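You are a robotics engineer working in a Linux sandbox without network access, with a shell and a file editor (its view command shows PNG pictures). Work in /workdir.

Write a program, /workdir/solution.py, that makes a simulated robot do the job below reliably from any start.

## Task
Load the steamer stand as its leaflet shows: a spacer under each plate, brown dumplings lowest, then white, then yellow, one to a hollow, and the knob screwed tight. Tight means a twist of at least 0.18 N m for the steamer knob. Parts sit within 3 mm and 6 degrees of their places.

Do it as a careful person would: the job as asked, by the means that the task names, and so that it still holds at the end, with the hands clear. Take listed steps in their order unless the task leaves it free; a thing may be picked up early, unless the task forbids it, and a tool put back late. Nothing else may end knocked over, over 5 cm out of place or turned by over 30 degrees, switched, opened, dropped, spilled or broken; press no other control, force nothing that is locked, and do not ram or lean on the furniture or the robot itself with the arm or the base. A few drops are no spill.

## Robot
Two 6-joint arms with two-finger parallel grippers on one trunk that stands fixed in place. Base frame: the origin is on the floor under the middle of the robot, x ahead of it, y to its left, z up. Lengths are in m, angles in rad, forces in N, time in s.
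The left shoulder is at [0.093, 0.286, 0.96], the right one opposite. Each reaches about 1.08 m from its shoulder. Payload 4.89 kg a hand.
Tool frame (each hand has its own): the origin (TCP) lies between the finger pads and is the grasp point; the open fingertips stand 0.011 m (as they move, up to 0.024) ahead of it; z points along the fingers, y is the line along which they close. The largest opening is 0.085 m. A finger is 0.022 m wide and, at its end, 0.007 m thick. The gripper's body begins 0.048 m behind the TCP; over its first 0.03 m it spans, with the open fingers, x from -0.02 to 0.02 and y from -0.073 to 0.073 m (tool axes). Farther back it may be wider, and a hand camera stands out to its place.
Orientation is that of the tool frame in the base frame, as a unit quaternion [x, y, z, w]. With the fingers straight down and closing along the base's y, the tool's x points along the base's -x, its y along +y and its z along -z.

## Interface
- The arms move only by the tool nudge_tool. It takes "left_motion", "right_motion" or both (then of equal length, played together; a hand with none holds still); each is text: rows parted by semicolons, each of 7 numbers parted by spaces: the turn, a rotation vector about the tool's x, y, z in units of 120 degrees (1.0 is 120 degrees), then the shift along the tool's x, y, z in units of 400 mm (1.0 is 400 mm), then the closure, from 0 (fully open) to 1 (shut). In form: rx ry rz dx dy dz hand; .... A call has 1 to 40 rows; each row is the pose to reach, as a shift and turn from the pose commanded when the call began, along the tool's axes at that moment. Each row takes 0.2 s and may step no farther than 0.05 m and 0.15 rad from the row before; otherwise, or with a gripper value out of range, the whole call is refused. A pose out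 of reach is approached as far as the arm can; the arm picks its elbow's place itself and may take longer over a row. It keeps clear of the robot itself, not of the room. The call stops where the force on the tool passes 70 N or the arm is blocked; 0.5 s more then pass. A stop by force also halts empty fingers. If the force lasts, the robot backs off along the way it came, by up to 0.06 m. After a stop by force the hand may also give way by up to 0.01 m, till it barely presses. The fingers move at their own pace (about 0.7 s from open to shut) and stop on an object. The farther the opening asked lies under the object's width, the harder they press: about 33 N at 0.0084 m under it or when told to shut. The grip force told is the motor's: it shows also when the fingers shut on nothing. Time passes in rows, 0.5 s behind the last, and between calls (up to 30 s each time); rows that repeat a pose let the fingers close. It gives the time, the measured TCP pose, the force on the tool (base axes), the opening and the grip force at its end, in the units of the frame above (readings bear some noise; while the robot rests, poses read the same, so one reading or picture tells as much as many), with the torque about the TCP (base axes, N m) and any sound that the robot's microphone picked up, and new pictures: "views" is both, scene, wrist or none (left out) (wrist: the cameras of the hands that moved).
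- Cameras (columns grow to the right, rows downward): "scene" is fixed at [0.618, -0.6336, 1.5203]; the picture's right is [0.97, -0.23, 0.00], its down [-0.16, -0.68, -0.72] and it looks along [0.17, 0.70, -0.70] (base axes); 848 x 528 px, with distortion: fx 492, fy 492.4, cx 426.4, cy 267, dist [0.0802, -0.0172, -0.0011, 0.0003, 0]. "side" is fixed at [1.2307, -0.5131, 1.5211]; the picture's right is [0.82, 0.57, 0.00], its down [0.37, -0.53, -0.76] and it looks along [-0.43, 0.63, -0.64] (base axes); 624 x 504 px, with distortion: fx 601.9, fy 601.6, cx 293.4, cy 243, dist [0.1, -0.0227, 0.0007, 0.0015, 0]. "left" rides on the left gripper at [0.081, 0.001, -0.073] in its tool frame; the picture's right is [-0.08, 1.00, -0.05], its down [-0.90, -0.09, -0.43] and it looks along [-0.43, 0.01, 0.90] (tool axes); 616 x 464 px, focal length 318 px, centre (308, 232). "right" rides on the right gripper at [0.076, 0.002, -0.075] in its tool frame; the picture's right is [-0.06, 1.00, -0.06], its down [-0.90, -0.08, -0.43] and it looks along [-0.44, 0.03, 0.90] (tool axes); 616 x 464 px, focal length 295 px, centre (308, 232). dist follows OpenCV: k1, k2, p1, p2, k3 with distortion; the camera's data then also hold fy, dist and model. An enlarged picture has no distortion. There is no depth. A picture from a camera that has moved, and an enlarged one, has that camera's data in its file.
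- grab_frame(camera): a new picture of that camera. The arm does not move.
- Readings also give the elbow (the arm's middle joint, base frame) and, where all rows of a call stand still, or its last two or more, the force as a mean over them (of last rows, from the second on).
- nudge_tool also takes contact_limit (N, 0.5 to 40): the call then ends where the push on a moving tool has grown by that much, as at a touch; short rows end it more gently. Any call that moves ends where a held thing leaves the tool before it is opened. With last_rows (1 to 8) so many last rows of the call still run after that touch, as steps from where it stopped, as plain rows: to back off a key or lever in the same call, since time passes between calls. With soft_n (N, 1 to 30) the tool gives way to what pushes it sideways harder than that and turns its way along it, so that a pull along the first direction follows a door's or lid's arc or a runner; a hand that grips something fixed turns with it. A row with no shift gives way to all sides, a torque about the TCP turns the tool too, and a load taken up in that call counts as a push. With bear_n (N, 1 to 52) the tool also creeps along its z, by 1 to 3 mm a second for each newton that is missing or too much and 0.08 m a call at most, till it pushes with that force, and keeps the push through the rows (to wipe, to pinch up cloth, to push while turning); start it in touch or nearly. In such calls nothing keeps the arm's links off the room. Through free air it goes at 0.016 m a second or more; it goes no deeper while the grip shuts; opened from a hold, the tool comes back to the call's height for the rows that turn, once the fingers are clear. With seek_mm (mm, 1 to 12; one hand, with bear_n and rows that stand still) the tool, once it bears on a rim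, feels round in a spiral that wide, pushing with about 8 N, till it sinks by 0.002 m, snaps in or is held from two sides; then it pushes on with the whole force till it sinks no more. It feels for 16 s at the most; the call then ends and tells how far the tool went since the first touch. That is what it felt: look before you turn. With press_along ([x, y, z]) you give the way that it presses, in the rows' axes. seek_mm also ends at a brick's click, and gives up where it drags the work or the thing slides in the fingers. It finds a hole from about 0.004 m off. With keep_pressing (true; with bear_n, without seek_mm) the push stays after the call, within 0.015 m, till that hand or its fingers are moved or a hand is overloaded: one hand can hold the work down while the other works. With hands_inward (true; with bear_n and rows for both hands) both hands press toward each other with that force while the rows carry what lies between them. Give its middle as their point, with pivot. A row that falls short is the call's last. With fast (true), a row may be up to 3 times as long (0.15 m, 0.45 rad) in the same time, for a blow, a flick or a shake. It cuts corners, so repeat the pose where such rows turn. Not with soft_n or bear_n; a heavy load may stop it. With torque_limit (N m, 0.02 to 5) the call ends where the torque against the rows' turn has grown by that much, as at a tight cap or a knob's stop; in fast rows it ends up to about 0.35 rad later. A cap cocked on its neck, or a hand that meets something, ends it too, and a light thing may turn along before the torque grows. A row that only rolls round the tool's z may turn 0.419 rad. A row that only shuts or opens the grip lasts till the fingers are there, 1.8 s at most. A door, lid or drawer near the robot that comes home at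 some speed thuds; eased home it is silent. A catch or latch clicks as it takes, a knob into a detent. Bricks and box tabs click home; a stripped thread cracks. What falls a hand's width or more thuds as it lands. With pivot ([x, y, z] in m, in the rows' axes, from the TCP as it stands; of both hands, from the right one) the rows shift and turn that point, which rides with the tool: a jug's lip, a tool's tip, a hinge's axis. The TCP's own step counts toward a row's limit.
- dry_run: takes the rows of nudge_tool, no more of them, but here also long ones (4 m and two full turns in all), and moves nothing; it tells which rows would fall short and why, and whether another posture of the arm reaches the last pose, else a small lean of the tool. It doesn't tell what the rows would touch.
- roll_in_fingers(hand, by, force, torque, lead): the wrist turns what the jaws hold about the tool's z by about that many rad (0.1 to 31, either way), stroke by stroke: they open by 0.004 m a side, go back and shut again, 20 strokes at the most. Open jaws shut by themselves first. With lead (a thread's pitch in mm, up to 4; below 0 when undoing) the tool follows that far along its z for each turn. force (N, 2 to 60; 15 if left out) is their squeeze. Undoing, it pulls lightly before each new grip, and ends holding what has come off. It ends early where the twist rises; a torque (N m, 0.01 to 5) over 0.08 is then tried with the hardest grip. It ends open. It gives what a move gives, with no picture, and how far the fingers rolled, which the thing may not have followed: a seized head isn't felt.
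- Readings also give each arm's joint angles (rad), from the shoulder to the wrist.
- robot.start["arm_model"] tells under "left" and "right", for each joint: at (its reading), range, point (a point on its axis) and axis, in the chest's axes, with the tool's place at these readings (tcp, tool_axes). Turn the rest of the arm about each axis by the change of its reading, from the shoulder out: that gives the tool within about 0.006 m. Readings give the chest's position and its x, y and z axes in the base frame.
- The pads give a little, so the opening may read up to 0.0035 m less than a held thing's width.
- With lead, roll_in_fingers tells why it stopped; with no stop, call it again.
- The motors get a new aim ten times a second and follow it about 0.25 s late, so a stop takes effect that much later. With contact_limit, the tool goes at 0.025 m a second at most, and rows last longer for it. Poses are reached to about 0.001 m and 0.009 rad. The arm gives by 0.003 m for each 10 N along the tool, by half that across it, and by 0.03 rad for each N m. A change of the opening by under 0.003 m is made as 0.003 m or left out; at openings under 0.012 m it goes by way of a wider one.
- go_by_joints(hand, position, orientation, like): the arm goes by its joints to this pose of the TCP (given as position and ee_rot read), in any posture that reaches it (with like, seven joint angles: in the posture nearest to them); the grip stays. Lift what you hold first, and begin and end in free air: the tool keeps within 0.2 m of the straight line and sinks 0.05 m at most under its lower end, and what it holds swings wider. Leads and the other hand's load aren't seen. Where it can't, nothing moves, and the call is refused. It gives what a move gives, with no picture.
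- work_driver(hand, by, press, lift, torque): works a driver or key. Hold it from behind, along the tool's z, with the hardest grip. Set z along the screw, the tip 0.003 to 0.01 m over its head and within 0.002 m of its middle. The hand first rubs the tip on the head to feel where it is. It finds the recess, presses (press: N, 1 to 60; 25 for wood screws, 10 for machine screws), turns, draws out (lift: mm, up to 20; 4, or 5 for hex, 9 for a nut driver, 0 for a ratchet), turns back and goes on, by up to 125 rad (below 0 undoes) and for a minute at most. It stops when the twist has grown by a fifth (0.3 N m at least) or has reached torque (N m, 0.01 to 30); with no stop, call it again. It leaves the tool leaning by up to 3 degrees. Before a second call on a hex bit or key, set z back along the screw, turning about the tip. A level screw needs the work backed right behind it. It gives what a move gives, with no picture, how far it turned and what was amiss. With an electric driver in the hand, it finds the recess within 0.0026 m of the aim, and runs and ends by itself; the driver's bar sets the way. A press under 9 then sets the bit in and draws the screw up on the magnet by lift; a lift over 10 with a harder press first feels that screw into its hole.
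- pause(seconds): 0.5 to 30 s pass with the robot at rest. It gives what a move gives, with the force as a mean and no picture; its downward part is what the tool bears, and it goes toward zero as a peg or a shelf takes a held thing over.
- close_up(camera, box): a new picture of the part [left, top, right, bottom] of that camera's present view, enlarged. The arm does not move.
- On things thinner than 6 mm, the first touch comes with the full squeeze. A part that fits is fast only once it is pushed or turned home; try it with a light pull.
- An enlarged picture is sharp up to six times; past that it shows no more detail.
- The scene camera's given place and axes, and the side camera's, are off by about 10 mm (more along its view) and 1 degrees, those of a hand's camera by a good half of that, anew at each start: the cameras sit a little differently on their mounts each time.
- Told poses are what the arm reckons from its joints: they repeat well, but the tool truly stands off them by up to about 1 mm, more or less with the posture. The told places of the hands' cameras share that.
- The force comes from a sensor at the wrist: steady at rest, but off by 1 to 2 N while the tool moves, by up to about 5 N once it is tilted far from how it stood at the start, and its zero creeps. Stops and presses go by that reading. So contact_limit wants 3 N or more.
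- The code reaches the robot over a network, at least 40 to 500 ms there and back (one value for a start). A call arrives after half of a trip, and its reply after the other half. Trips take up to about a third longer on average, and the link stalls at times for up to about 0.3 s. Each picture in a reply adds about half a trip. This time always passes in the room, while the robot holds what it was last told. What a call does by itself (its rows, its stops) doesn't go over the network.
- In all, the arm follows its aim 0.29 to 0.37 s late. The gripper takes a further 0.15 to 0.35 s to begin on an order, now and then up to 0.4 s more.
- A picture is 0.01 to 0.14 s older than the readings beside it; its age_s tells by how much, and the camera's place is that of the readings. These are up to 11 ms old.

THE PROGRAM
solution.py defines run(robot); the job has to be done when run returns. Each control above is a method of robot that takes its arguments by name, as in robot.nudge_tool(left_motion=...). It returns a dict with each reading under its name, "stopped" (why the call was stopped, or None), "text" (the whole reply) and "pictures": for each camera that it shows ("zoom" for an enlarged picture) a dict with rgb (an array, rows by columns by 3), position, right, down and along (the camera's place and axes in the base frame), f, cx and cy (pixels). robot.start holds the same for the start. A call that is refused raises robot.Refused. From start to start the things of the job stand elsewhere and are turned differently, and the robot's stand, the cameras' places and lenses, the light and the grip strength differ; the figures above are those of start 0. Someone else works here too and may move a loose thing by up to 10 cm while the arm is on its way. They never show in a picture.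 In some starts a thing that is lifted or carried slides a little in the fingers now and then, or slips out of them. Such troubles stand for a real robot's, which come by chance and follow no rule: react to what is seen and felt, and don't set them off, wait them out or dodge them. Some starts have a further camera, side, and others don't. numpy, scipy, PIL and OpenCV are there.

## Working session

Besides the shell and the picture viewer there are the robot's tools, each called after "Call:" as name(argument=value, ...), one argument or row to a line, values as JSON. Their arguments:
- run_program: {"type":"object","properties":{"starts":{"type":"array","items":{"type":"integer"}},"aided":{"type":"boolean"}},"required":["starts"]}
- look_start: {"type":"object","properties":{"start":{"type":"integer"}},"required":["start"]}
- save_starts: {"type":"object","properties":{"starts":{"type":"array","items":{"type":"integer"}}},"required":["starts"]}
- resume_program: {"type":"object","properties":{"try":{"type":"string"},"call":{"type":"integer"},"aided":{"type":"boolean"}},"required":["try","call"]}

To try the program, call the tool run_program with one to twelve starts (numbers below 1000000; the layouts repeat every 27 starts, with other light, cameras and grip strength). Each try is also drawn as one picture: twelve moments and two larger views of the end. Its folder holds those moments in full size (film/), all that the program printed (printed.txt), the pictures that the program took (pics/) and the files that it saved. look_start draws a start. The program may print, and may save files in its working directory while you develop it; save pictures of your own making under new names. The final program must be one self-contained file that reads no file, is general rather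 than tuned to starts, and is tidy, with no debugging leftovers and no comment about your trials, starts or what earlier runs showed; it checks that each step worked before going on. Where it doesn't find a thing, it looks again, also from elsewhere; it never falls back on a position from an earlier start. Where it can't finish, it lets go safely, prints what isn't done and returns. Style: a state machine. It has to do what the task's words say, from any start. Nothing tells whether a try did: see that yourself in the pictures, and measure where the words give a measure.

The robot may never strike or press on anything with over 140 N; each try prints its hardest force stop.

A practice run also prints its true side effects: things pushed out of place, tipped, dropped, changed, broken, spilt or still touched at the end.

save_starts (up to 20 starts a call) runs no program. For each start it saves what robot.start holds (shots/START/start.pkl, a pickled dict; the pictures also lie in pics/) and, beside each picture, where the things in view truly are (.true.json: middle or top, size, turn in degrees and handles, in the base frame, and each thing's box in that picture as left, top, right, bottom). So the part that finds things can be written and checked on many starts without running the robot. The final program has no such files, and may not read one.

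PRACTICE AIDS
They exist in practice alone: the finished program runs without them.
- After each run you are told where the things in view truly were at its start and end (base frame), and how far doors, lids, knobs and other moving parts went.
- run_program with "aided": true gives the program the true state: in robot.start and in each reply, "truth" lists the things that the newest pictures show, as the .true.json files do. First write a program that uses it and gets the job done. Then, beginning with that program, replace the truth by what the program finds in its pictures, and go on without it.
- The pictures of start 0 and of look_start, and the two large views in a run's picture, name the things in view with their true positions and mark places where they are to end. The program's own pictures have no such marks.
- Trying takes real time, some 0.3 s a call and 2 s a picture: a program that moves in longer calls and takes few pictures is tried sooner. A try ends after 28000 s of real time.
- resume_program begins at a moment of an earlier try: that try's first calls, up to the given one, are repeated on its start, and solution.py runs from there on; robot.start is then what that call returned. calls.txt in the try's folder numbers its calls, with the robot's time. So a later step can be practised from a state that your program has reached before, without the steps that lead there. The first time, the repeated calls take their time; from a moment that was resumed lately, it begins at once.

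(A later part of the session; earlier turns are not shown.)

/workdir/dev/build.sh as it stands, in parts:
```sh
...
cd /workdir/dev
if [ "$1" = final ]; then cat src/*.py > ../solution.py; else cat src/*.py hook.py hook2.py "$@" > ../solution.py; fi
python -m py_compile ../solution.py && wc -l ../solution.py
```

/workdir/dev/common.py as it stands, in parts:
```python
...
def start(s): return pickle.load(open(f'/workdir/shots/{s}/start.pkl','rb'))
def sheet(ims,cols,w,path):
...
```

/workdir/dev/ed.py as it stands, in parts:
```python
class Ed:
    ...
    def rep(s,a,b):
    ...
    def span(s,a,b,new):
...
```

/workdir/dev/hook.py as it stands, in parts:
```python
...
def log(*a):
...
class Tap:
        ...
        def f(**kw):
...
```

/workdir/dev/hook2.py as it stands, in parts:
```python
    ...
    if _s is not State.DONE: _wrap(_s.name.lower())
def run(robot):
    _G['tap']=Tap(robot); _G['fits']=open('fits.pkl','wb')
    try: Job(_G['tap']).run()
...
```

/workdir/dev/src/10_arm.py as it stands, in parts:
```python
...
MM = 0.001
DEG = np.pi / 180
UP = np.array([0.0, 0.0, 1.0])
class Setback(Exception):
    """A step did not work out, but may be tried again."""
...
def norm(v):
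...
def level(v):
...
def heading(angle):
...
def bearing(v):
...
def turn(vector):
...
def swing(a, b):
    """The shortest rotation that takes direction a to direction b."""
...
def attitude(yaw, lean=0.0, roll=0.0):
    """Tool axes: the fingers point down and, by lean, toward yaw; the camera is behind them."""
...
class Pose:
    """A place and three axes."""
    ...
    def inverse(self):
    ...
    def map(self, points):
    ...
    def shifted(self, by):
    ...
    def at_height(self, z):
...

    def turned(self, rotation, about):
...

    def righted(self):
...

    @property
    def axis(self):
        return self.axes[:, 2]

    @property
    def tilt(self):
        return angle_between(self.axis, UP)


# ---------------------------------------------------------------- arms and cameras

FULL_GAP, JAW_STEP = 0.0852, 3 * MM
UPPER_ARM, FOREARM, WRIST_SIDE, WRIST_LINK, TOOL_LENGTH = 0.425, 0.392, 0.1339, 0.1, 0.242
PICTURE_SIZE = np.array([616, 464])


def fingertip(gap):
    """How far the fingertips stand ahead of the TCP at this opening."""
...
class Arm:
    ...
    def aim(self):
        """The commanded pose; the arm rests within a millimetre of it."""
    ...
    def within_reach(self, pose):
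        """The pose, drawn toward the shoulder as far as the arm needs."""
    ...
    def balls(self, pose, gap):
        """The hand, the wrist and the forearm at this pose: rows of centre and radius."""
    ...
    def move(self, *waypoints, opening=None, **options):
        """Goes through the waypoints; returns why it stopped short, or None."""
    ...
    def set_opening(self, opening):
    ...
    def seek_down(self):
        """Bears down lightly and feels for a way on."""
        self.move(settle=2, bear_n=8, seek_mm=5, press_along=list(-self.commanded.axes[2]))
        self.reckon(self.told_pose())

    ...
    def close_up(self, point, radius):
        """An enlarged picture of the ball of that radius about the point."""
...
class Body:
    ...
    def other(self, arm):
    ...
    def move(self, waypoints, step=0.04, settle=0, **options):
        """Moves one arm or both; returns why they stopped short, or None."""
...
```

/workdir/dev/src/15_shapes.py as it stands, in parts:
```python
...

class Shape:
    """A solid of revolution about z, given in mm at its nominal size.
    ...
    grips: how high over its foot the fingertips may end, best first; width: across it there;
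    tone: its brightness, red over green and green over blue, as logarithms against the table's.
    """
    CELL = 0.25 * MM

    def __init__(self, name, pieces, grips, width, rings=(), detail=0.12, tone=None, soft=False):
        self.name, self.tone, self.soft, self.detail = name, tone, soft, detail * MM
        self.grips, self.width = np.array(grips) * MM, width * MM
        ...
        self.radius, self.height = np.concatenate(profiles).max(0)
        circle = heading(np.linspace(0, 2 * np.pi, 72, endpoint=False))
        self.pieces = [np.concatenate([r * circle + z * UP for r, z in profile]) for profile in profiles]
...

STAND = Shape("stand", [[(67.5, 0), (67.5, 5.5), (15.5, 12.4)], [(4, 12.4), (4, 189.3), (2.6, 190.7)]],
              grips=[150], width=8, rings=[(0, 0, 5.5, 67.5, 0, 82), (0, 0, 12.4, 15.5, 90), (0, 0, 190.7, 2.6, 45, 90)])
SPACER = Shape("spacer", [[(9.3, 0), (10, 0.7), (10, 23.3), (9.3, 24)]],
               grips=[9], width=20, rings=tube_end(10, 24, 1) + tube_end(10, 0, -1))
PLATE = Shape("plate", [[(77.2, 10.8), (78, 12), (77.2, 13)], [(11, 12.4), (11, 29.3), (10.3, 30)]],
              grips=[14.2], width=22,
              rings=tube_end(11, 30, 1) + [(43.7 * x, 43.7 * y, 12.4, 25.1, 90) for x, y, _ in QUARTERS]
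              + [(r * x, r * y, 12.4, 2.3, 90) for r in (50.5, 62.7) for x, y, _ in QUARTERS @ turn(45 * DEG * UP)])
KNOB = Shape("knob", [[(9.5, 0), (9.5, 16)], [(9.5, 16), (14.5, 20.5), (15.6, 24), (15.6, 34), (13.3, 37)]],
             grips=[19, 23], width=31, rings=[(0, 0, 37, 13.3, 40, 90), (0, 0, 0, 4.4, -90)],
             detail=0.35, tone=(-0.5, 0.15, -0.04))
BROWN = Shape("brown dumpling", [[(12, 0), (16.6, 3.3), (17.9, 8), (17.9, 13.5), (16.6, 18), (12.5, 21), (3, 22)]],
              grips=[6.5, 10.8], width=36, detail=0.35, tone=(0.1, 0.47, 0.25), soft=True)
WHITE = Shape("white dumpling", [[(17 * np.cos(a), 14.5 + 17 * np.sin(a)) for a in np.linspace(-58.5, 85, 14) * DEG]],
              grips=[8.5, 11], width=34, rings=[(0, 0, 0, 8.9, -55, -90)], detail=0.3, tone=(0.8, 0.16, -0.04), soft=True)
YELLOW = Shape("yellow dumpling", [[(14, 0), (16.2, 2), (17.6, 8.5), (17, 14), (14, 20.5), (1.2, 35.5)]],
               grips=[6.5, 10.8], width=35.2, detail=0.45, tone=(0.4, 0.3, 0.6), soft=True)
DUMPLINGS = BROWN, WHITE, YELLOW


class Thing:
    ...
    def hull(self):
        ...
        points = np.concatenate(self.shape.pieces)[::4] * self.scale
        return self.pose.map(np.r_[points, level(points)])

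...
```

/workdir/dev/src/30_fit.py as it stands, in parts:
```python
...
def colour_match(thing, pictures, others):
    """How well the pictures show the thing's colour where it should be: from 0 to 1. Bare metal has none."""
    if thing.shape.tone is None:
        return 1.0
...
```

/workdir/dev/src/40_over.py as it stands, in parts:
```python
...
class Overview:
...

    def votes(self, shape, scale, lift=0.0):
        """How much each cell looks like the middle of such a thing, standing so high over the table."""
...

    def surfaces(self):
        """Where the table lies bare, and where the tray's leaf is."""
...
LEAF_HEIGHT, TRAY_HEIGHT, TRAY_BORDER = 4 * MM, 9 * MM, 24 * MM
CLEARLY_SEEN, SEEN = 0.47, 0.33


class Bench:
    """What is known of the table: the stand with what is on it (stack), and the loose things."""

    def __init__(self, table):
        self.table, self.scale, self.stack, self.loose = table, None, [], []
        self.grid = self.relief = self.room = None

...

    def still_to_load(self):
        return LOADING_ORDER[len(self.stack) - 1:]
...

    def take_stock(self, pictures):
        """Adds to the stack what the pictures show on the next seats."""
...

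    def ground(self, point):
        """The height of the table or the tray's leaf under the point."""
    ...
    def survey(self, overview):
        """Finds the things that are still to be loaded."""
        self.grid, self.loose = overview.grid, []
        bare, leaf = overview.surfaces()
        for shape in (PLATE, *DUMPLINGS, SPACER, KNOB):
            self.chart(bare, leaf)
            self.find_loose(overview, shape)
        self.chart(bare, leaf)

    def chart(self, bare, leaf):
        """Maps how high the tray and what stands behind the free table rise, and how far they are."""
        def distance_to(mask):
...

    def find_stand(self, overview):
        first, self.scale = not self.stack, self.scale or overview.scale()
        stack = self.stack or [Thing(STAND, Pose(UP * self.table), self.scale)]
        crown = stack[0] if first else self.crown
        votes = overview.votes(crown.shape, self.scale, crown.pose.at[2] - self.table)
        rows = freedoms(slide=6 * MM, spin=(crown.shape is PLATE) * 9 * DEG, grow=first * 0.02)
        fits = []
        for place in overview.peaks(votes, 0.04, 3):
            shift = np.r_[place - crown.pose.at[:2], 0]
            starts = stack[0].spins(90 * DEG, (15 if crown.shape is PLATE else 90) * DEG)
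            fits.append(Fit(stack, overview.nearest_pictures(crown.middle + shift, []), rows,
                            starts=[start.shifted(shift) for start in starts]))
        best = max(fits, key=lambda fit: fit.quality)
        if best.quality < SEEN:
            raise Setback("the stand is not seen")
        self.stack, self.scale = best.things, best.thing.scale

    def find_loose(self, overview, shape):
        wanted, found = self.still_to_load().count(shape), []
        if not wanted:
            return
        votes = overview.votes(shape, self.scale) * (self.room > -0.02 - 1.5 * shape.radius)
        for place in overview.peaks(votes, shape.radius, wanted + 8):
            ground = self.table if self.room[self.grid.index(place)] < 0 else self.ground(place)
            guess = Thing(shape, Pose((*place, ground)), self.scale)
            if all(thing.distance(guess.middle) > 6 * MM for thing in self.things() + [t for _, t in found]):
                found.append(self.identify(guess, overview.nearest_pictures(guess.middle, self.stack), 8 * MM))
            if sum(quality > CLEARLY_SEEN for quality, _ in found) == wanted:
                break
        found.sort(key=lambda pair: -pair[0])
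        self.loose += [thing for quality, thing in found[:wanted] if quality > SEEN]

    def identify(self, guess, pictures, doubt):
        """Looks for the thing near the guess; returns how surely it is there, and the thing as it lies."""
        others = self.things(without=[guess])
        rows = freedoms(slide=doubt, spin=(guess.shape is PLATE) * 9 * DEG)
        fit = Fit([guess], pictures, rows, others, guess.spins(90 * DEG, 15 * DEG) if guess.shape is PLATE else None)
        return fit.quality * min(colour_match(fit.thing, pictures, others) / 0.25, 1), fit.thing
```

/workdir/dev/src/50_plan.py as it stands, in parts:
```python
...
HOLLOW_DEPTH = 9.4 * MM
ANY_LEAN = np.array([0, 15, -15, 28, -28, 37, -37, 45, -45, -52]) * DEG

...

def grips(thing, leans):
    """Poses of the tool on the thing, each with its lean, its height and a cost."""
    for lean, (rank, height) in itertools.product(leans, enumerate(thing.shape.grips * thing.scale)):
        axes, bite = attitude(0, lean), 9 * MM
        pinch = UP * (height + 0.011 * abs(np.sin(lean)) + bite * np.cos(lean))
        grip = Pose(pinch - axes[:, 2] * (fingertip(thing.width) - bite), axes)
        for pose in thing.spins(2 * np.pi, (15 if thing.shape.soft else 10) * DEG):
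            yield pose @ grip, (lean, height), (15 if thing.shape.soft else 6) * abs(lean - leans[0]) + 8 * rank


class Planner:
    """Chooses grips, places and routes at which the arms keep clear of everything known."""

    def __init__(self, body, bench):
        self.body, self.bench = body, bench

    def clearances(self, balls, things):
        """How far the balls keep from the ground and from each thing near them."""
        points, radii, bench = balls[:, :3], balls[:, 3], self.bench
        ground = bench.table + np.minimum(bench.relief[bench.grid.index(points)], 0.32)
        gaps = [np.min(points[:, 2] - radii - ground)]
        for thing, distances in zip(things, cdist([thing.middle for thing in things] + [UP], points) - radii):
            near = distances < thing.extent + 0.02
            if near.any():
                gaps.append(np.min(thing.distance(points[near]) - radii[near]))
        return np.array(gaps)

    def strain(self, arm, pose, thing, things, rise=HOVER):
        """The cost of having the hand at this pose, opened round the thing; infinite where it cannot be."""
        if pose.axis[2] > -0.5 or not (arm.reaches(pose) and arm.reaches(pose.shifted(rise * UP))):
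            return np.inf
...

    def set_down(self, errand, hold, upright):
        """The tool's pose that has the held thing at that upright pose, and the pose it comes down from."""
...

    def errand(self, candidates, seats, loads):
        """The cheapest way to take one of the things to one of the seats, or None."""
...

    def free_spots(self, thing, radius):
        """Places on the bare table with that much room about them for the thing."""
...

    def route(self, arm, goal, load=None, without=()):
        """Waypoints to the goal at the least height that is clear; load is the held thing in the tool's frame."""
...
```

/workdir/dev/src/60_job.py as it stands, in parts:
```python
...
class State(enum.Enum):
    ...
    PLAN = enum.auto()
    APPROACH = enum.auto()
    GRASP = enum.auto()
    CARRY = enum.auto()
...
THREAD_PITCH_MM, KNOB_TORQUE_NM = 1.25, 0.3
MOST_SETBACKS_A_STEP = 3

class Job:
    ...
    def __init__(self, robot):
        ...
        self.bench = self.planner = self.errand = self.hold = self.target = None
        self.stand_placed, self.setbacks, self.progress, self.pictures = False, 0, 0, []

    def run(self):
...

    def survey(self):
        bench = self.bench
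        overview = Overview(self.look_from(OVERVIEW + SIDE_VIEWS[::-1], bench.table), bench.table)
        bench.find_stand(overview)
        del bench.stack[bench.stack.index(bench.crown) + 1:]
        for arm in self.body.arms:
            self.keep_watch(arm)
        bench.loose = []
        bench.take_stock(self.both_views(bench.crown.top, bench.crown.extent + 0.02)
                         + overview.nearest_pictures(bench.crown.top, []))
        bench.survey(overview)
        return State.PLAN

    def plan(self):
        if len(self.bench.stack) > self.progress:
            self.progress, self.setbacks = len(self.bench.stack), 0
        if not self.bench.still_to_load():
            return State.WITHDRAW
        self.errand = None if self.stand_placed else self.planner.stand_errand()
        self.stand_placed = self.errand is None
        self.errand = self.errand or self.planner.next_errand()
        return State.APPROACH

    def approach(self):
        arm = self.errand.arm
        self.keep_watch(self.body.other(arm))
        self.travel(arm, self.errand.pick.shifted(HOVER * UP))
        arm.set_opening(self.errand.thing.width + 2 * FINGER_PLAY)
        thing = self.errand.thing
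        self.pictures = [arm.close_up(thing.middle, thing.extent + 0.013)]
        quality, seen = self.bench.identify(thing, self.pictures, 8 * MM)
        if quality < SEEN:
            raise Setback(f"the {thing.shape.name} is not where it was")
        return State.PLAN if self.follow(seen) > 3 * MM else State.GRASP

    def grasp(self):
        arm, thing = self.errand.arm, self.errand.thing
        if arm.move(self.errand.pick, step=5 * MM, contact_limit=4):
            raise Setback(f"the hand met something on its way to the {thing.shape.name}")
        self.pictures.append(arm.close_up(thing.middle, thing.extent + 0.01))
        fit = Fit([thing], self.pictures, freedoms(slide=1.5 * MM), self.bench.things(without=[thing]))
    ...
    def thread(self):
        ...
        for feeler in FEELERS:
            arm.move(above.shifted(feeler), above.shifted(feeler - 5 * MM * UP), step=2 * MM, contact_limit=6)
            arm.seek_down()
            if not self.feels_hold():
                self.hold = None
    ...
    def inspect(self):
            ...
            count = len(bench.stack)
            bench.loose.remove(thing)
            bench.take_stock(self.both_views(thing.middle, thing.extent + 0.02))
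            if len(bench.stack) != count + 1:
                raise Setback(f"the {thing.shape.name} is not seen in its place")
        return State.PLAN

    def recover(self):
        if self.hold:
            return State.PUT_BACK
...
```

View /workdir/pics/a.png

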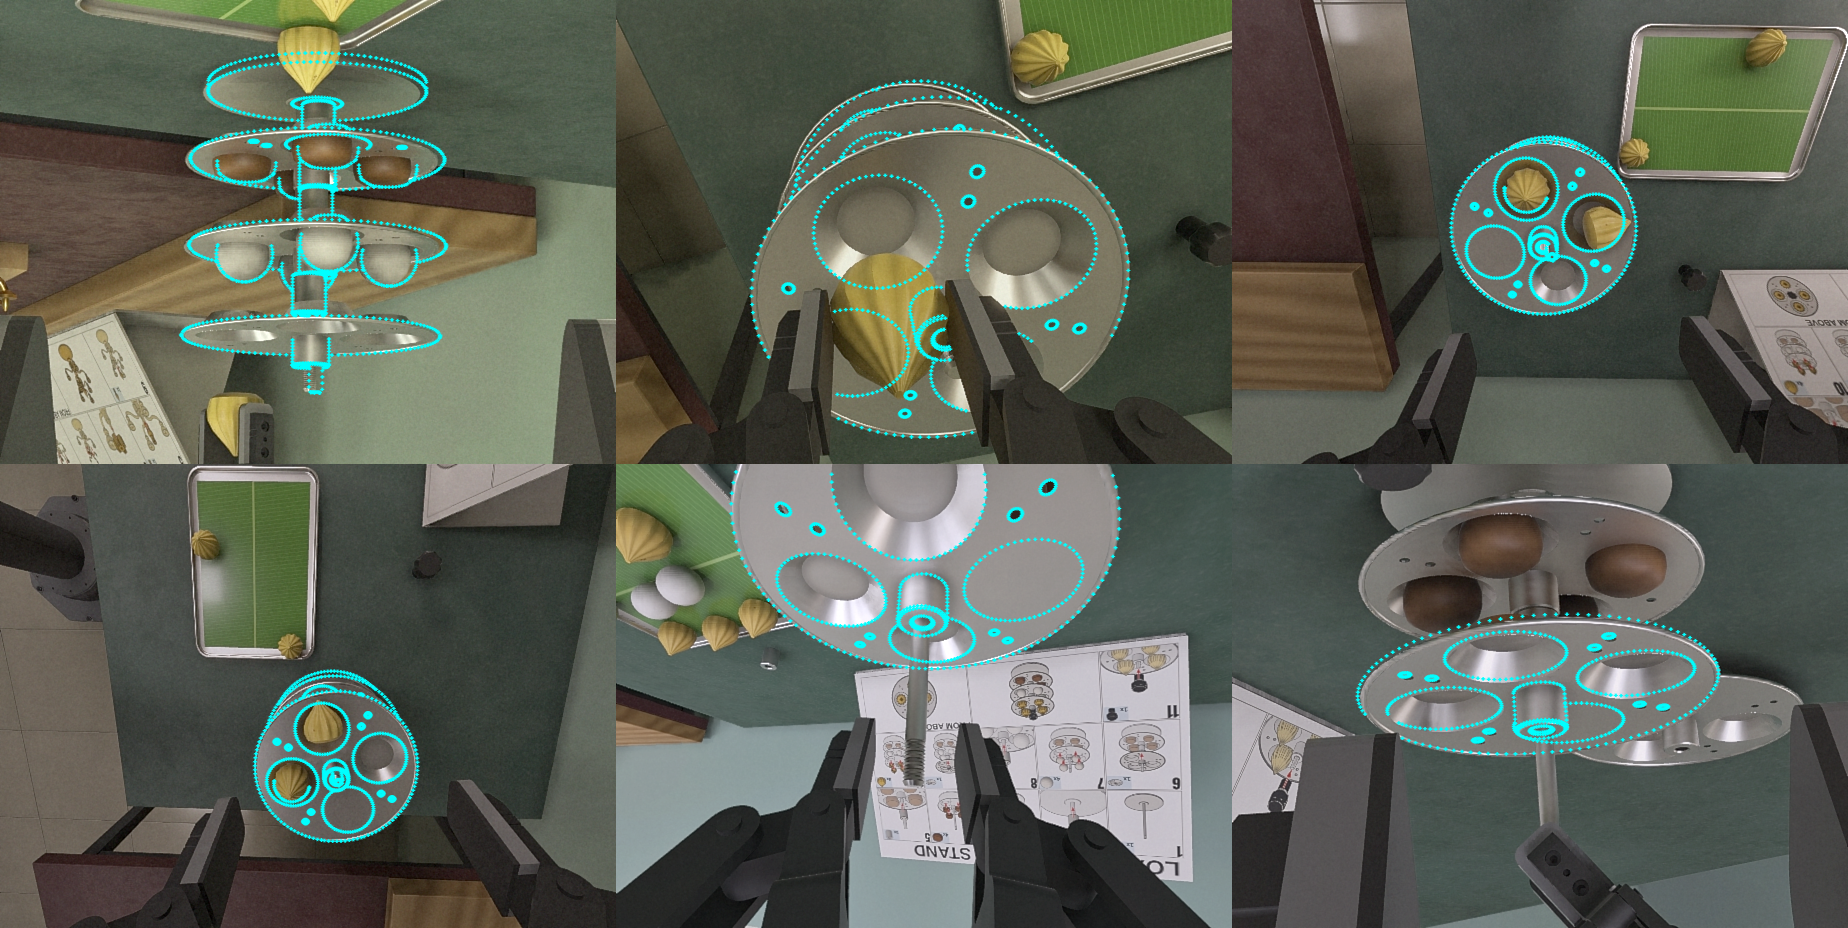

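```bash
cd /workdir/dev; cat > /tmp/e.py <<'E'
from ed import Ed
with Ed('src/10_arm.py') as e:
    e.rep('''bear_n=8, seek_mm=5, press_along=list(-self.commanded.axes[2]))''','''bear_n=8, seek_mm=3, press_along=(-self.commanded.axes[2]).tolist())''')
with Ed('src/15_shapes.py') as e:
    e.rep('''    tone: its brightness, red over green and green over blue, as logarithms against the table's.
''','''    tone: its brightness, red over green and green over blue, as logarithms against the table's;
    clear: the share of its outline that close-ups show at least, if it is there.
''')
    e.rep('''width, rings=(), detail=0.12, tone=None, soft=False):
        self.name, self.tone, self.soft, self.detail = name, tone, soft, detail * MM''','''width, clear, rings=(), detail=0.12, tone=STEEL, soft=False):
        self.name, self.clear, self.tone, self.soft, self.detail = name, clear, tone, soft, detail * MM''')
    e.rep('class Shape:','STEEL = (0.5, 0.16, -0.02)\n\n\nclass Shape:')
    e.rep('''        circle = heading''','''        self.waist = np.mean([z for r, z in np.concatenate(profiles) if r > 0.95 * self.radius])
        circle = heading''')
    e.span('STAND = Shape','DUMPLINGS =','''STAND = Shape("stand", [[(67.5, 0), (67.5, 5.5), (15.5, 12.4)], [(4, 12.4), (4, 189.3), (2.6, 190.7)]],
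              grips=[150], width=8, clear=0.38,
              rings=[(0, 0, 5.5, 67.5, 0, 82), (0, 0, 12.4, 15.5, 90), (0, 0, 190.7, 2.6, 45, 90)])
SPACER = Shape("spacer", [[(9.3, 0), (10, 0.7), (10, 23.3), (9.3, 24)]],
               grips=[9], width=20, clear=0.47, rings=tube_end(10, 24, 1) + tube_end(10, 0, -1))
PLATE = Shape("plate", [[(77.2, 10.8), (78, 12), (77.2, 13)], [(11, 12.4), (11, 29.3), (10.3, 30)]],
              grips=[14.2], width=22, clear=0.38,
              rings=tube_end(11, 30, 1) + [(43.7 * x, 43.7 * y, 12.4, 25.1, 90) for x, y, _ in QUARTERS]
              + [(r * x, r * y, 12.4, 2.3, 90) for r in (50.5, 62.7) for x, y, _ in QUARTERS @ turn(45 * DEG * UP)])
KNOB = Shape("knob", [[(9.5, 0), (9.5, 16)], [(9.5, 16), (14.5, 20.5), (15.6, 24), (15.6, 34), (13.3, 37)]],
             grips=[19, 23], width=31, clear=0.5, rings=[(0, 0, 37, 13.3, 40, 90), (0, 0, 0, 4.4, -90)],
             detail=0.35, tone=(-0.5, 0.15, -0.04))
BROWN = Shape("brown dumpling", [[(12, 0), (16.6, 3.3), (17.9, 8), (17.9, 13.5), (16.6, 18), (12.5, 21), (3, 22)]],
              grips=[6.5, 10.8], width=36, clear=0.66, detail=0.35, tone=(0, 0.48, 0.27), soft=True)
WHITE = Shape("white dumpling", [[(17 * np.cos(a), 14.5 + 17 * np.sin(a)) for a in np.linspace(-58.5, 85, 14) * DEG]],
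              grips=[8.5, 11], width=34, clear=0.6, rings=[(0, 0, 0, 8.9, -55, -90)],
              detail=0.3, tone=(0.75, 0.17, -0.03), soft=True)
YELLOW = Shape("yellow dumpling", [[(14, 0), (16.2, 2), (17.6, 8.5), (17, 14), (14, 20.5), (1.2, 35.5)]],
               grips=[6.5, 10.8], width=35.2, clear=0.55, detail=0.45, tone=(0.33, 0.32, 0.6), soft=True)
''')
    e.rep('''    @property
    def top(self):''','''    @property
    def waist(self):
        """The middle of its widest part."""
        return self.pose.map(UP * self.shape.waist * self.scale)

    @property
    def lowest(self):
        return min(self.pose.at[2], self.pose.map(np.concatenate(self.shape.pieces) * self.scale)[:, 2].min())

    @property
    def lies(self):
        return self.pose.tilt > 25 * DEG

    @property
    def top(self):''')
    e.rep('''        return self.pose.map(np.r_[points, level(points)])''','''        return self.pose.map(points if self.lies else np.r_[points, level(points)])

    def pointed(self, direction):
        """Its pose, turned about its waist till its axis has that direction."""
        return self.pose.turned(swing(self.pose.axis, direction), self.waist)''')
with Ed('src/30_fit.py') as e:
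    e.rep('Bare metal has none."""\n    if thing.shape.tone is None:','Steel may mirror any."""\n    if thing.shape.tone is STEEL:')
with Ed('src/40_over.py') as e:
    e.span('    def votes(self','    def surfaces','''    def votes(self, shape, scale, lift=0.0, fallen=False):
        """How much each cell looks like the middle of such a thing, so high over the table."""
        height, *radii = MM * scale * np.array({
            STAND: (4, 67.5), PLATE: (12, 78), SPACER: (10, 11) if fallen else (24, 10, 4.6),
            KNOB: (15 if fallen else 28, 15.2)}.get(shape, (16, 17.6)))
        edges = self.blend(lift + height, edge_field)
        votes = np.mean([self.ring_votes(edges, radius) for radius in radii], 0)
        if fallen or shape.tone is not STEEL:
            colours = self.blend(lift + height)
            if shape is KNOB:
                colours = colours - cv2.GaussianBlur(np.minimum(colours.mean(2), 0.2), (0, 0), 25)[..., None]
            votes += 0.7 * cv2.GaussianBlur(shape.likeness(colours), (0, 0), radii[0] / (3 * self.grid.cell))
        return votes

''')
    e.rep('''CLEARLY_SEEN, SEEN = 0.47, 0.33
''','''CLEARLY_SEEN, SEEN = 0.47, 0.33
SEAT_TOLERANCE = 2.6 * MM
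ALL_DIRECTIONS = [np.sqrt(1 - z * z) * heading(2.4 * k) + z * UP for k, z in enumerate(np.linspace(1, -1, 40))]
''')
    e.rep('''stack), and the loose things."""
''','''stack), and the loose things.

    doubtful: the loose things of which it is not sure how they lie.
    """
''')
    e.rep('''self.table, self.scale, self.stack, self.loose = table, None, [], []''','''self.table, self.scale, self.stack, self.loose, self.doubtful = table, None, [], [], set()''')
    e.span('    def take_stock','    def ground','''    def next_seated(self):
        return [Thing(self.still_to_load()[0], Pose(seat, self.crown.pose.axes), self.scale) for seat in self.seats()]

    def take_stock(self, pictures):
        """Adds to the stack what the pictures show on the next seats."""
        while self.still_to_load():
            for guess in self.next_seated():
                quality, seen = self.identify(guess, pictures, 2 * MM)
                if quality > guess.shape.clear and norm(seen.pose.at - guess.pose.at) < SEAT_TOLERANCE:
                    self.stack.append(seen if seen.shape.soft else seen.at_pose(Pose(guess.pose.at, seen.pose.axes)))
                    break
            else:
                return

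    def follow_stand(self, pictures):
        """Fits the stack anew near where it was; returns whether it is there."""
        fit = Fit(self.stack, pictures, freedoms(slide=6 * MM, spin=(self.crown.shape is PLATE) * 6 * DEG), self.loose)
        if fit.quality > STAND.clear:
            for thing, seen in zip(self.stack, fit.things):
                thing.pose = seen.pose
        return fit.quality > STAND.clear

''')
    e.rep('''        self.grid, self.loose = overview.grid, []
''','''        self.grid, self.loose, self.doubtful = overview.grid, [], set()
''')
    e.rep('''            self.find_loose(overview, shape)
        self.chart(bare, leaf)
''','''            self.find_loose(overview, shape)
        self.chart(bare, leaf)
        for shape in (PLATE, *DUMPLINGS, KNOB, SPACER):
            self.find_fallen(overview, shape)
''')
    e.span('    def find_stand','    def identify','''    def find_stand(self, overview):
        """Finds the stack anywhere on the table, be the next plate on it or not."""
        first, self.scale = not self.stack, self.scale or overview.scale()
        known = self.stack or [Thing(STAND, Pose(UP * self.table), self.scale)]
        stacks, fits = [(known, known[0] if first else self.crown)], []
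        if known[-1].shape is SPACER:
            stacks += [(known + [plate], plate) for plate in self.next_seated()]
        for stack, crown in stacks:
            votes = overview.votes(crown.shape, self.scale, crown.pose.at[2] - self.table)
            rows = freedoms(slide=6 * MM, spin=(crown.shape is PLATE) * 9 * DEG, grow=first * 0.02)
            starts = stack[0].spins(90 * DEG, (15 if crown.shape is PLATE else 90) * DEG)
            for place in overview.peaks(votes, 0.04, 3):
                shift = np.r_[place - crown.pose.at[:2], 0]
                fits.append(Fit(stack, overview.nearest_pictures(crown.middle + shift, []), rows,
                                starts=[start.shifted(shift) for start in starts]))
        best = max(fits, key=lambda fit: fit.quality)
        if best.quality < SEEN:
            raise Setback("the stand is not seen")
        self.stack, self.scale = best.things[:len(known)], best.thing.scale

    def missing(self, shape):
        return self.still_to_load().count(shape) - sum(thing.shape is shape for thing in self.loose)

    def vacant(self, point):
        return all(thing.distance(point) > 3 * MM for thing in self.things())

    def find_loose(self, overview, shape):
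        """Adds the things of that shape which are clearly seen to stand on the table or the tray."""
        if not self.missing(shape):
            return
        votes = overview.votes(shape, self.scale) * (self.room > -0.02 - 1.5 * shape.radius)
        for place in overview.peaks(votes, shape.radius, self.missing(shape) + 8):
            ground = self.table if self.room[self.grid.index(place)] < 0 else self.ground(place)
            guess = Thing(shape, Pose((*place, ground)), self.scale)
            if self.missing(shape) and self.vacant(guess.middle):
                quality, seen = self.identify(guess, overview.nearest_pictures(guess.middle, self.stack), 8 * MM)
                if quality > CLEARLY_SEEN:
                    self.loose.append(seen)

    def find_fallen(self, overview, shape):
        """Adds, as doubtful, what looks most like the missing things, however it lies on the table or the stand."""
        if not self.missing(shape):
            return
        places, found = self.grid.places(), []
        on_stand = norm(places - self.stand.middle[:2]) < self.crown.radius
        on_table = (self.room > -0.04 - shape.radius) & ~on_stand
        for lift, region in ((2 * MM, on_table), (self.crown.pose.at[2] + 8 * MM - self.table, on_stand)):
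            peaks = overview.peaks(overview.votes(shape, self.scale, lift, fallen=True) * region, shape.radius, 60)
            guesses = [Thing(shape, Pose((*place, self.table + lift)), self.scale) for place in peaks
                       if region[self.grid.index(place)]]
            for guess in [guess for guess in guesses if self.vacant(guess.middle)][:4]:
                found.append(self.identify_fallen(guess, overview.nearest_pictures(guess.top, self.stack)[:4]))
        for quality, seen in sorted(found, key=lambda pair: -pair[0]):
            if self.missing(shape) and quality > 0.4 and self.vacant(seen.middle):
                self.loose.append(seen)
                self.doubtful.add(seen)

    def identify_fallen(self, guess, pictures):
        """Like identify, for a thing that may lie any way."""
        others = self.things(without=[guess])
        starts = guess.spins(90 * DEG, 15 * DEG) if guess.shape is PLATE else [
            guess.pointed(direction) for direction in [guess.pose.axis] + ALL_DIRECTIONS]
        rough = Fit([guess], pictures, freedoms(10 * MM, 6 * MM, 12 * DEG, 12 * DEG), others, starts).thing
        fits = [Fit([rough.at_pose(pose)], pictures, freedoms(2.5 * MM, 2.5 * MM, 10 * DEG, 5 * DEG, axes=pose.axes), others)
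                for pose in (rough.pose, rough.pointed(-rough.pose.axis))
                if guess.shape is not SPACER or pose.axis[2] >= 0]
        fit = max(fits, key=lambda fit: fit.quality)
        return fit.quality * min(colour_match(fit.thing, pictures, others) / 0.25, 1), fit.thing

''')
with Ed('src/50_plan.py') as e:
    e.rep('ANY_LEAN = np.array([0, 15, -15, 28, -28, 37, -37, 45, -45, -52]) * DEG','ANY_LEAN = np.array([0, 15, -15, 28, -28, 36, -37, 45, -45, -52, -58]) * DEG')
    e.span('def grips(','class Planner','''def grips(thing, leans):
    """Poses of the tool on the thing, each with a name for its kind and a cost.

    The leans count from the thing's axis, or from the vertical if it lies.
    """
    bite = 9 * MM

    def pinching(point, axes):
        return Pose(point - axes[:, 2] * (fingertip(thing.width) - bite), axes)

    if thing.lies:
        for lean, side, rise in itertools.product(leans, (1, -1), np.array([0, 3, 6]) * MM):
            pose = pinching(thing.waist + rise * UP, attitude(bearing(side * thing.pose.axis), lean))
            yield pose, (thing, lean, side, rise), 2 * rise / MM
        return
    for lean, (rank, height) in itertools.product(leans, enumerate(thing.shape.grips * thing.scale)):
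        grip = pinching(UP * (height + 0.011 * abs(np.sin(lean)) + bite * np.cos(lean)), attitude(0, lean))
        for pose in thing.spins(2 * np.pi, (15 if thing.shape.soft else 10) * DEG):
            yield pose @ grip, (lean, height), (15 if thing.shape.soft else 6) * abs(lean - leans[0]) + 8 * rank


''')
    e.span('    def clearances','    def strain','''    def clearances(self, balls, things):
        """How far the balls keep from the ground and from each thing near them, as they come from above."""
        points, radii, bench = balls[:, :3], balls[:, 3], self.bench
        ground = bench.table + np.minimum(bench.relief[bench.grid.index(points)], 0.32)
        gaps = [np.min(points[:, 2] - radii - ground)]
        middles = np.reshape([thing.middle for thing in things], (-1, 3))
        for thing, middle, distances in zip(things, middles, cdist(middles[:, :2], points[:, :2])):
            near = np.maximum(distances, points[:, 2] - middle[2]) - radii < thing.extent + 0.02
            if near.any():
                passing = np.maximum(points[near], (-np.inf, -np.inf, thing.waist[2]))
                gaps.append(np.min(thing.distance(passing) - radii[near]))
        return np.array(gaps)

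''')
    e.span('    def set_down','    def errand(','''    def set_down(self, errand, hold, target):
        """The tool's pose that has the held thing at the target pose, and the pose it comes down from."""
        thing, pose = errand.thing.at_pose(target), target @ hold.inverse()
        floor = thing.lowest + (errand.loads and thing.shape.soft) * HOLLOW_DEPTH * thing.scale
        tips = pose.map(np.array([(side * 0.011, 0, fingertip(thing.width)) for side in (1, -1)]))
        pose = pose.shifted(UP * max(floor + 1.5 * MM - tips[:, 2].min(), 0.4 * MM))
        over_rod = errand.loads and not thing.shape.soft
        return pose, pose.shifted(UP * (self.bench.stand.top[2] + 8 * MM - target.at[2] if over_rod else 0.04))

    def placing(self, errand, hold):
        """The best pose for the held thing on one of its seats, with its cost.

        A plate goes in line with the one below, and a thing that is set aside goes upright, as far as the hand can.
        """
        thing, crown = errand.thing, self.bench.crown
        things, best = self.bench.things(without=[thing]), (np.inf, None)
        if not errand.loads:
            choices = [(15, tilt, tilt) for tilt in ((0, 12, 25, 40, 60, 75, 88, 105) if thing.shape.radius < 0.03 else (0,))]
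        else:
            choices = [(90, 0, 0), (10, 0, 20)] if thing.shape is crown.shape else [(15, 0, 0)]
        for step, tilt, extra in choices:
            tipping = Pose(np.zeros(3), turn(-np.sign(hold.axis[0]) * tilt * DEG * hold.axes[1]))
            tipping = tipping.shifted(-UP * thing.at_pose(tipping).lowest)
            for seat in errand.seats:
                for upright in thing.at_pose(Pose(seat, crown.pose.righted().axes)).spins(2 * np.pi, step * DEG):
                    pose, above = self.set_down(errand, hold, upright @ tipping)
                    cost = extra + self.strain(errand.arm, pose, thing, things, above.at[2] + 0.02 - pose.at[2])
                    if cost < best[0]:
                        best = cost, upright @ tipping
            if best[1]:
                break
        return best

''')
    e.span('    def free_spots','    def route','''    def free_spots(self, radius, things):
        """Places on the bare table with that much room about them."""
        bench = self.bench
        spots = np.array([(x, y, bench.table) for x in np.arange(0.5, 1, 0.015) for y in np.arange(-0.6, 0.5, 0.015)])
        free = bench.room[bench.grid.index(spots)] > radius
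        for thing in things:
            free &= norm(level(spots - thing.middle)) > radius + thing.radius + 0.06 * (thing.shape is STAND)
        return spots[free]

    def can_pick(self, arm, thing, things):
        return any(True for _ in self.picks(arm, thing, loading_leans(thing.shape), things))

    def loaded_stand(self, spot):
        """The stand and its highest plate, as they will be at that spot."""
        scale = self.bench.scale
        top_seat = spot + UP * scale * (COLLAR_HEIGHT + 3 * SPACER.height + 2 * PLATE.height)
        return [Thing(STAND, Pose(spot), scale), Thing(PLATE, Pose(top_seat), scale)]

    def stand_errand(self):
        """Moves the stand, or clears its place, if the arms can load it elsewhere with less handling; else None."""
        bench, stand, arms = self.bench, self.bench.stand, self.body.arms
        room = PLATE.radius * bench.scale + 0.012

        def awkwardness(arm, thing):
            plumb = thing.shape not in (SPACER, PLATE)
            if norm(level(thing.middle - arm.base)) > (0.99 if plumb else 1.05):
                return np.ones(len(spots))
            return np.interp(norm(level(spots - arm.base)), (0.84, 0.89) if plumb else (0.88, 1.06), (0, 1))

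        def in_the_way(thing):
            return elsewhere & (norm(level(spots - thing.middle)) < room + thing.radius)

        def hemmed_in(thing, k):
            things = bench.things(without=[stand, thing]) + self.loaded_stand(spots[k])
            return not in_the_way(thing)[k] and not any(self.can_pick(arm, thing, things) for arm in arms)

        spots = np.vstack([stand.pose.at, self.free_spots(room, [t for t in bench.loose if t.shape is PLATE])])
        elsewhere = np.arange(len(spots)) > 0
        reach = np.min([norm(level(spots - arm.base)) for arm in arms], 0)
        costs = 50 * (reach > 0.865) + 2 * norm(spots - spots[0]) + 0.6 * elsewhere
        for thing in bench.loose:
            costs += np.maximum(np.min([awkwardness(arm, thing) for arm in arms], 0), in_the_way(thing))
        options = [(costs[k] + sum((4 if thing.shape.soft else 1) * hemmed_in(thing, k) for thing in bench.loose), k)
                   for k in spread_out(spots, costs, 0.04, 10)]
        for _, k in sorted(options):
            hindrances = [thing for thing in bench.loose if in_the_way(thing)[k] or (not k and hemmed_in(thing, k))]
            if hindrances or not k:
                errand = next(filter(None, (self.aside_errand(thing, spots[k]) for thing in hindrances)), None)
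            else:
                errand = self.errand([stand], [spots[k]], loads=False)
            if errand or not k:
                return errand
        return None

    def aside_errand(self, thing, stand_spot):
        """Sets the thing down where it can be taken for a stand at that spot; None if that cannot be done."""
        arms, things = self.body.arms, self.bench.things(without=[thing]) + self.loaded_stand(stand_spot)
        loader = min(arms, key=lambda arm: norm(stand_spot - arm.base))
        spots = self.free_spots(thing.radius + 0.025, things)
        costs = norm(spots - thing.middle) + sum(
            (8 if arm is loader else 2) * np.maximum(norm(level(spots - arm.base)) - 0.86, 0) for arm in arms)
        for k in spread_out(spots, costs, 0.05, 12):
            if self.can_pick(loader, thing.at_pose(Pose(spots[k])), things):
                errand = self.errand([thing], [spots[k]], loads=False)
                if errand:
                    return errand
        return None

    def next_errand(self):
        """Loads the next thing, or else stands it up, brings it into reach or takes a neighbour out of its way."""
        bench, shape = self.bench, self.bench.still_to_load()[0]
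        strays = [thing for thing in bench.loose if bench.is_on_stand(thing)]
        candidates = strays[:1] or [thing for thing in bench.loose if thing.shape is shape]
        if not candidates:
            raise Setback(f"no loose {shape.name} is seen")
        ready = [thing for thing in candidates if thing.shape is shape and not thing.lies]
        errand = self.errand(ready, bench.seats(), loads=True) if len(strays) < 2 else None
        neighbours = sorted(bench.loose, key=lambda thing: min(norm(thing.middle - c.middle) for c in candidates))
        for thing in neighbours[:len(candidates) + 3]:
            errand = errand or self.aside_errand(thing, bench.stand.pose.at)
        if not errand:
            raise Setback(f"no arm can take a {candidates[0].shape.name}")
        return errand

    def viewpoints(self, arm, thing):
        """Poses of the hand from which its camera sees the thing closely, from several sides."""
        poses = []
        for yaw in bearing(thing.middle - arm.base) + np.array([-125, -45, 45, 125]) * DEG:
            for height in np.arange(0.11, 0.3, 0.03):
                pose = arm.within_reach(Pose(thing.middle + height * UP - 0.04 * heading(yaw), attitude(yaw, 8 * DEG)))
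                if self.clearances(arm.balls(pose, FULL_GAP), self.bench.things()).min() > 0.018:
                    poses.append(pose)
                    break
        return poses

''')
with Ed('src/40_over.py') as e:
    e.rep('''    def still_to_load''','''    def is_on_stand(self, thing):
        return norm(level(thing.middle - self.stand.middle)) < self.crown.radius

    def still_to_load''')
with Ed('src/60_job.py') as e:
    e.rep('''    APPROACH = enum.auto()
''','''    EXAMINE = enum.auto()
    APPROACH = enum.auto()
''')
    e.span('    def survey(self)','    def grasp','''    def survey(self):
        bench, earlier = self.bench, self.bench.loose
        overview = Overview(self.look_from(OVERVIEW + SIDE_VIEWS[::-1], bench.table), bench.table)
        bench.find_stand(overview)
        for arm in self.body.arms:
            self.keep_watch(arm)
        del bench.stack[bench.stack.index(bench.crown) + 1:]
        bench.loose, sure = [], [thing for thing in earlier if thing not in bench.doubtful and not thing.lies]
        bench.take_stock(self.both_views(bench.crown.top, bench.crown.extent + 0.02)
                         + overview.nearest_pictures(bench.crown.top, []))
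        bench.survey(overview)
        bench.doubtful |= {thing for thing in bench.loose if all(norm(thing.middle - t.middle) > 3 * MM for t in sure)}
        return State.PLAN

    def plan(self):
        if len(self.bench.stack) > self.progress:
            self.progress, self.setbacks, self.plans = len(self.bench.stack), 0, 0
        self.plans += 1
        if not self.bench.still_to_load() or self.plans > MOST_PLANS_A_STEP:
            return State.WITHDRAW
        if self.bench.doubtful:
            return State.EXAMINE
        self.errand = None if self.stand_placed else self.planner.stand_errand()
        self.stand_placed = self.errand is None
        self.errand = self.errand or self.planner.next_errand()
        return State.APPROACH

    def examine(self):
        bench, thing, pictures = self.bench, self.bench.doubtful.pop(), []
        arm = min(self.body.arms, key=lambda arm: norm(thing.middle - arm.base))
        self.keep_watch(self.body.other(arm))
        arm.opening = FULL_GAP
        for pose in self.planner.viewpoints(arm, thing):
            self.travel(arm, pose)
            pictures.append(arm.close_up(thing.middle, thing.extent + 0.02))
        standing = thing.at_pose(Pose(level(thing.middle) + UP * bench.ground(thing.middle)))
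        bench.loose.remove(thing)
        quality, seen = bench.identify(standing, pictures, 10 * MM)
        quality, seen = max((quality + 0.04, seen), bench.identify_fallen(thing, pictures), key=lambda pair: pair[0])
        if quality < CLEARLY_SEEN:
            return State.PLAN
        bench.loose.append(seen)
        self.examined.add(seen)
        return State.PLAN

    def approach(self):
        arm, thing = self.errand.arm, self.errand.thing
        self.keep_watch(self.body.other(arm))
        self.travel(arm, self.errand.pick.shifted(HOVER * UP))
        arm.set_opening(thing.width + 2 * FINGER_PLAY)
        self.pictures = [arm.close_up(thing.middle, thing.extent + 0.013)]
        quality, seen = self.bench.identify(thing, self.pictures, 8 * MM)
        if quality < SEEN:
            raise Setback(f"the {thing.shape.name} is not where it was")
        if quality < thing.shape.clear + 0.08 and thing in self.bench.loose and thing not in self.examined:
            self.bench.doubtful.add(thing)
            return State.PLAN
        return State.PLAN if self.follow(seen) > 3 * MM else State.GRASP

''')
    e.rep('''        self.stand_placed, self.setbacks, self.progress, self.pictures = False, 0, 0, []
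''','''        self.stand_placed, self.pictures, self.examined = False, [], set()
        self.progress = self.setbacks = self.plans = 0
''')
    e.rep('MOST_SETBACKS_A_STEP = 3','MOST_SETBACKS_A_STEP, MOST_PLANS_A_STEP = 3, 40')
    e.rep('''            arm.move(above.shifted(feeler), above.shifted(feeler - 5 * MM * UP), step=2 * MM, contact_limit=6)
            arm.seek_down()
''','''            if arm.move(above.shifted(feeler), above.shifted(feeler - 0.02 * UP), step=2 * MM, contact_limit=6):
                arm.seek_down()
''')
    e.rep('''            bench.loose.remove(thing)
            bench.take_stock(self.both_views(thing.middle, thing.extent + 0.02))
            if len(bench.stack) != count + 1:
                raise Setback(f"the {thing.shape.name} is not seen in its place")
''','''            bench.loose.remove(thing)
            pictures = self.both_views(thing.middle, thing.extent + 0.02)
            bench.take_stock(pictures)
            if len(bench.stack) == count:
                raise Setback(f"the {thing.shape.name} is not seen in its place")
        elif thing in self.examined:
            bench.doubtful.add(thing)
''')
with Ed('hook2.py') as e:
    e.rep("def run(robot):\n","""_DROPS={}
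def _carry(self,f=Job.carry):
    e=self.errand; k=(e.thing.shape.name[0],len(self.bench.stack))
    if e.loads and k[1] in _DROPS:
        h=_DROPS.pop(k[1]); arm=e.arm; log('  INJECTED DROP',k,h)
        if h<0: self.travel(arm,arm.aim().at_height(self.bench.crown.top[2]-h+0.03).shifted(level(self.bench.stand.middle-e.thing.middle)+(0.02,-0.045,0)))
        else: arm.move(arm.aim().shifted(UP*(h-0.025)))
        arm.move(arm.aim().turned(turn(arm.aim().axes[:,1]*-0.5),arm.aim().at))
        arm.move(arm.aim().shifted((-0.01,0.01,0.01)),opening=e.thing.width+0.006,step=0.005); self.measure_hold()
    return f(self)
Job.carry=_carry
def run(robot):
""")
E
PYTHONPATH=. python /tmp/e.py && ./build.sh && cat > t10.py <<'E'
# offline planning of whole jobs
from tape import *
import time
S=load_src()
for d in [x for a in sys.argv[1:] for x in sorted(glob.glob('/workdir/runs/'+a))]:
    R=Run(S,d); B=R.bench(); P=S.Planner(R.body,B); out=[]; placed=False; t0=time.time()
    try:
        for i in range(45):
            if not B.still_to_load(): break
            e=None if placed else P.stand_errand(); placed=e is None; e=e or P.next_errand()
            c,t=P.placing(e,e.pick.inverse()@e.thing.pose); e.thing.pose=t
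            out.append(e.arm.name[0].upper()+e.thing.shape.name[:2]+('' if e.loads else '>(%.2f,%.2f)'%tuple(t.at[:2])))
            if e.loads: B.loose.remove(e.thing); B.stack.append(e.thing)
    except S.Setback as x: out.append('FAIL '+str(x))
    print(R.name,' '.join(out),'%.0fs'%(time.time()-t0),flush=True)
E
python t10.py '012_*'
```

```text
1848 ../solution.py
1 Rsp>(0.64,0.02) Lst>(0.80,-0.03) Rkn>(0.65,-0.19) Rsp Lpl Rbr Rbr Rbr Rbr Rsp Lpl Rwh Rwh Rwh Rwh Lsp Lpl Rye Rye Rye Rye Rkn 31s
15 Lst>(0.77,0.00) Rsp Lpl Rbr Rbr Rbr Rbr Rsp Lpl Rwh Rwh Rwh Rwh Rsp Lpl Rye Rye Rye Rye Rkn 22s
17 Lst>(0.76,0.05) Lkn>(0.70,-0.12) Rsp Lpl Rbr Rbr Rbr Rbr Rsp Lpl Rwh Rwh Rwh Rwh Rsp Lpl Rye Rye Rye Rye Rkn 27s
2 Lst>(0.79,0.00) Rsp Lpl Rbr Rbr Rbr Rbr Rsp Lpl Rwh Rwh Rwh Rwh Rsp Lpl Rye Rye Rye Rye FAIL no loose knob is seen 24s
24 Rst>(0.73,-0.15) Rsp Lpl Rbr Rbr Rbr Rbr Rsp Lpl Rwh Rwh Rwh Rwh Rsp Lpl Rye Rye Rye Rye Rkn 17s
7 Lst>(0.70,0.05) Rsp Lpl Rbr Rbr Rbr Rbr Rsp Lpl Rwh Rwh Rwh Rwh Lsp Lpl Rye Rye Rye Rye Rkn 26s
```

```bash
cd /workdir/dev; grep -m14 'knob' ../runs/022_start2/log.txt | cut -c1-75; cat > t11.py <<'E'
# redo the i-th survey of a run offline:  run:i ...
from tape import *
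import time
S=load_src(); ims=[]
for a in sys.argv[1:]:
    d,i=a.split(':'); R=Run(S,d); i=int(i); B=R.bench(i); N=int(sorted(glob.glob(R.d+'/bench*.pkl'))[i][-8:-4])
    ns=[n for n,name,kw,rep in R.T if name=='grab_frame' and n<=N]; ns=ns[:22] if i==0 else ns[-20:]
    O=S.Overview(R.pics(ns),B.table); t0=time.time(); f0=S.Bench.identify_fallen; L=[]
    def f(s,g,p):
        q,t=f0(s,g,p); L.append('%s %.2f %s t%.0f'%(t.shape.name[:2],q,np.round(t.middle,3),t.pose.tilt/S.DEG)); return q,t
    S.Bench.identify_fallen=f; B.survey(O); S.Bench.identify_fallen=f0
    print(a,'%.0fs'%(time.time()-t0),'missing',{s.name:B.missing(s) for s in R.SH.values() if B.missing(s)},'; '.join(L))
    for t in B.doubtful: ims+=[overlay(S,p,[t],B.things([t]),crop=2.5,text=a) for p in O.nearest_pictures(t.top,B.stack)[:3]]
if ims: sheet(ims,6,300,'/workdir/pics/a.png')
E
python t11.py 012_start2:0 022_start1:1 012_start1:1 012_start24:1
```

```text
  fit22 knob q=0.66 at [ 0.8057 -0.1274  0.7515] moved [ 0.2 -3.9  0. ] til
  fit46 knob q=0.20 at [ 1.0497 -0.7246  0.7515] moved [-9.3  9.4  0. ] til
012_start2:0 16s missing {} kn 0.26 [ 1.074 -0.743  0.76 ] t126; kn 0.24 [ 1.053 -0.739  0.767] t118; kn 0.67 [ 0.806 -0.127  0.751] t1; kn 0.19 [ 1.018 -0.707  0.772] t112; kn 0.03 [ 0.866 -0.041  0.781] t161; kn 0.01 [0.877 0.069 0.757] t15; kn 0.01 [ 0.891 -0.011  0.747] t40; kn 0.02 [0.826 0.019 0.776] t106
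022_start1:1 10s missing {} ye 0.00 [ 1.062 -0.166  0.775] t27; ye 0.00 [1.082 0.134 0.75 ] t110; ye 0.00 [1.073 0.087 0.759] t95; ye 0.00 [ 1.282 -0.16   0.753] t14; ye 0.83 [ 0.873 -0.456  0.917] t99; ye 0.00 [ 0.95  -0.533  0.903] t104; ye 0.00 [ 0.94  -0.503  0.906] t72; ye 0.00 [ 0.947 -0.536  0.904] t109
012_start1:1 12s missing {} br 0.81 [ 0.832 -0.262  0.766] t91; br 0.52 [ 1.079 -0.835  0.754] t48; br 0.46 [ 1.03  -0.827  0.754] t133; br 0.54 [ 1.08  -0.835  0.752] t133; br 0.63 [ 0.89  -0.463  0.797] t116; br 0.00 [ 0.882 -0.555  0.794] t133; br 0.00 [ 0.951 -0.536  0.798] t44; br 0.01 [ 0.929 -0.507  0.797] t44
012_start24:1 13s missing {} br 0.63 [ 0.877 -0.297  0.75 ] t113; br 0.00 [ 1.151 -0.091  0.756] t134; br 0.00 [1.124 0.146 0.751] t85; br 0.47 [ 1.153 -0.798  0.751] t49; br 0.00 [ 0.756 -0.182  0.768] t136; br 0.00 [ 0.686 -0.121  0.775] t64; br 0.00 [ 0.752 -0.127  0.783] t141; br 0.00 [ 0.73  -0.211  0.781] t46
```

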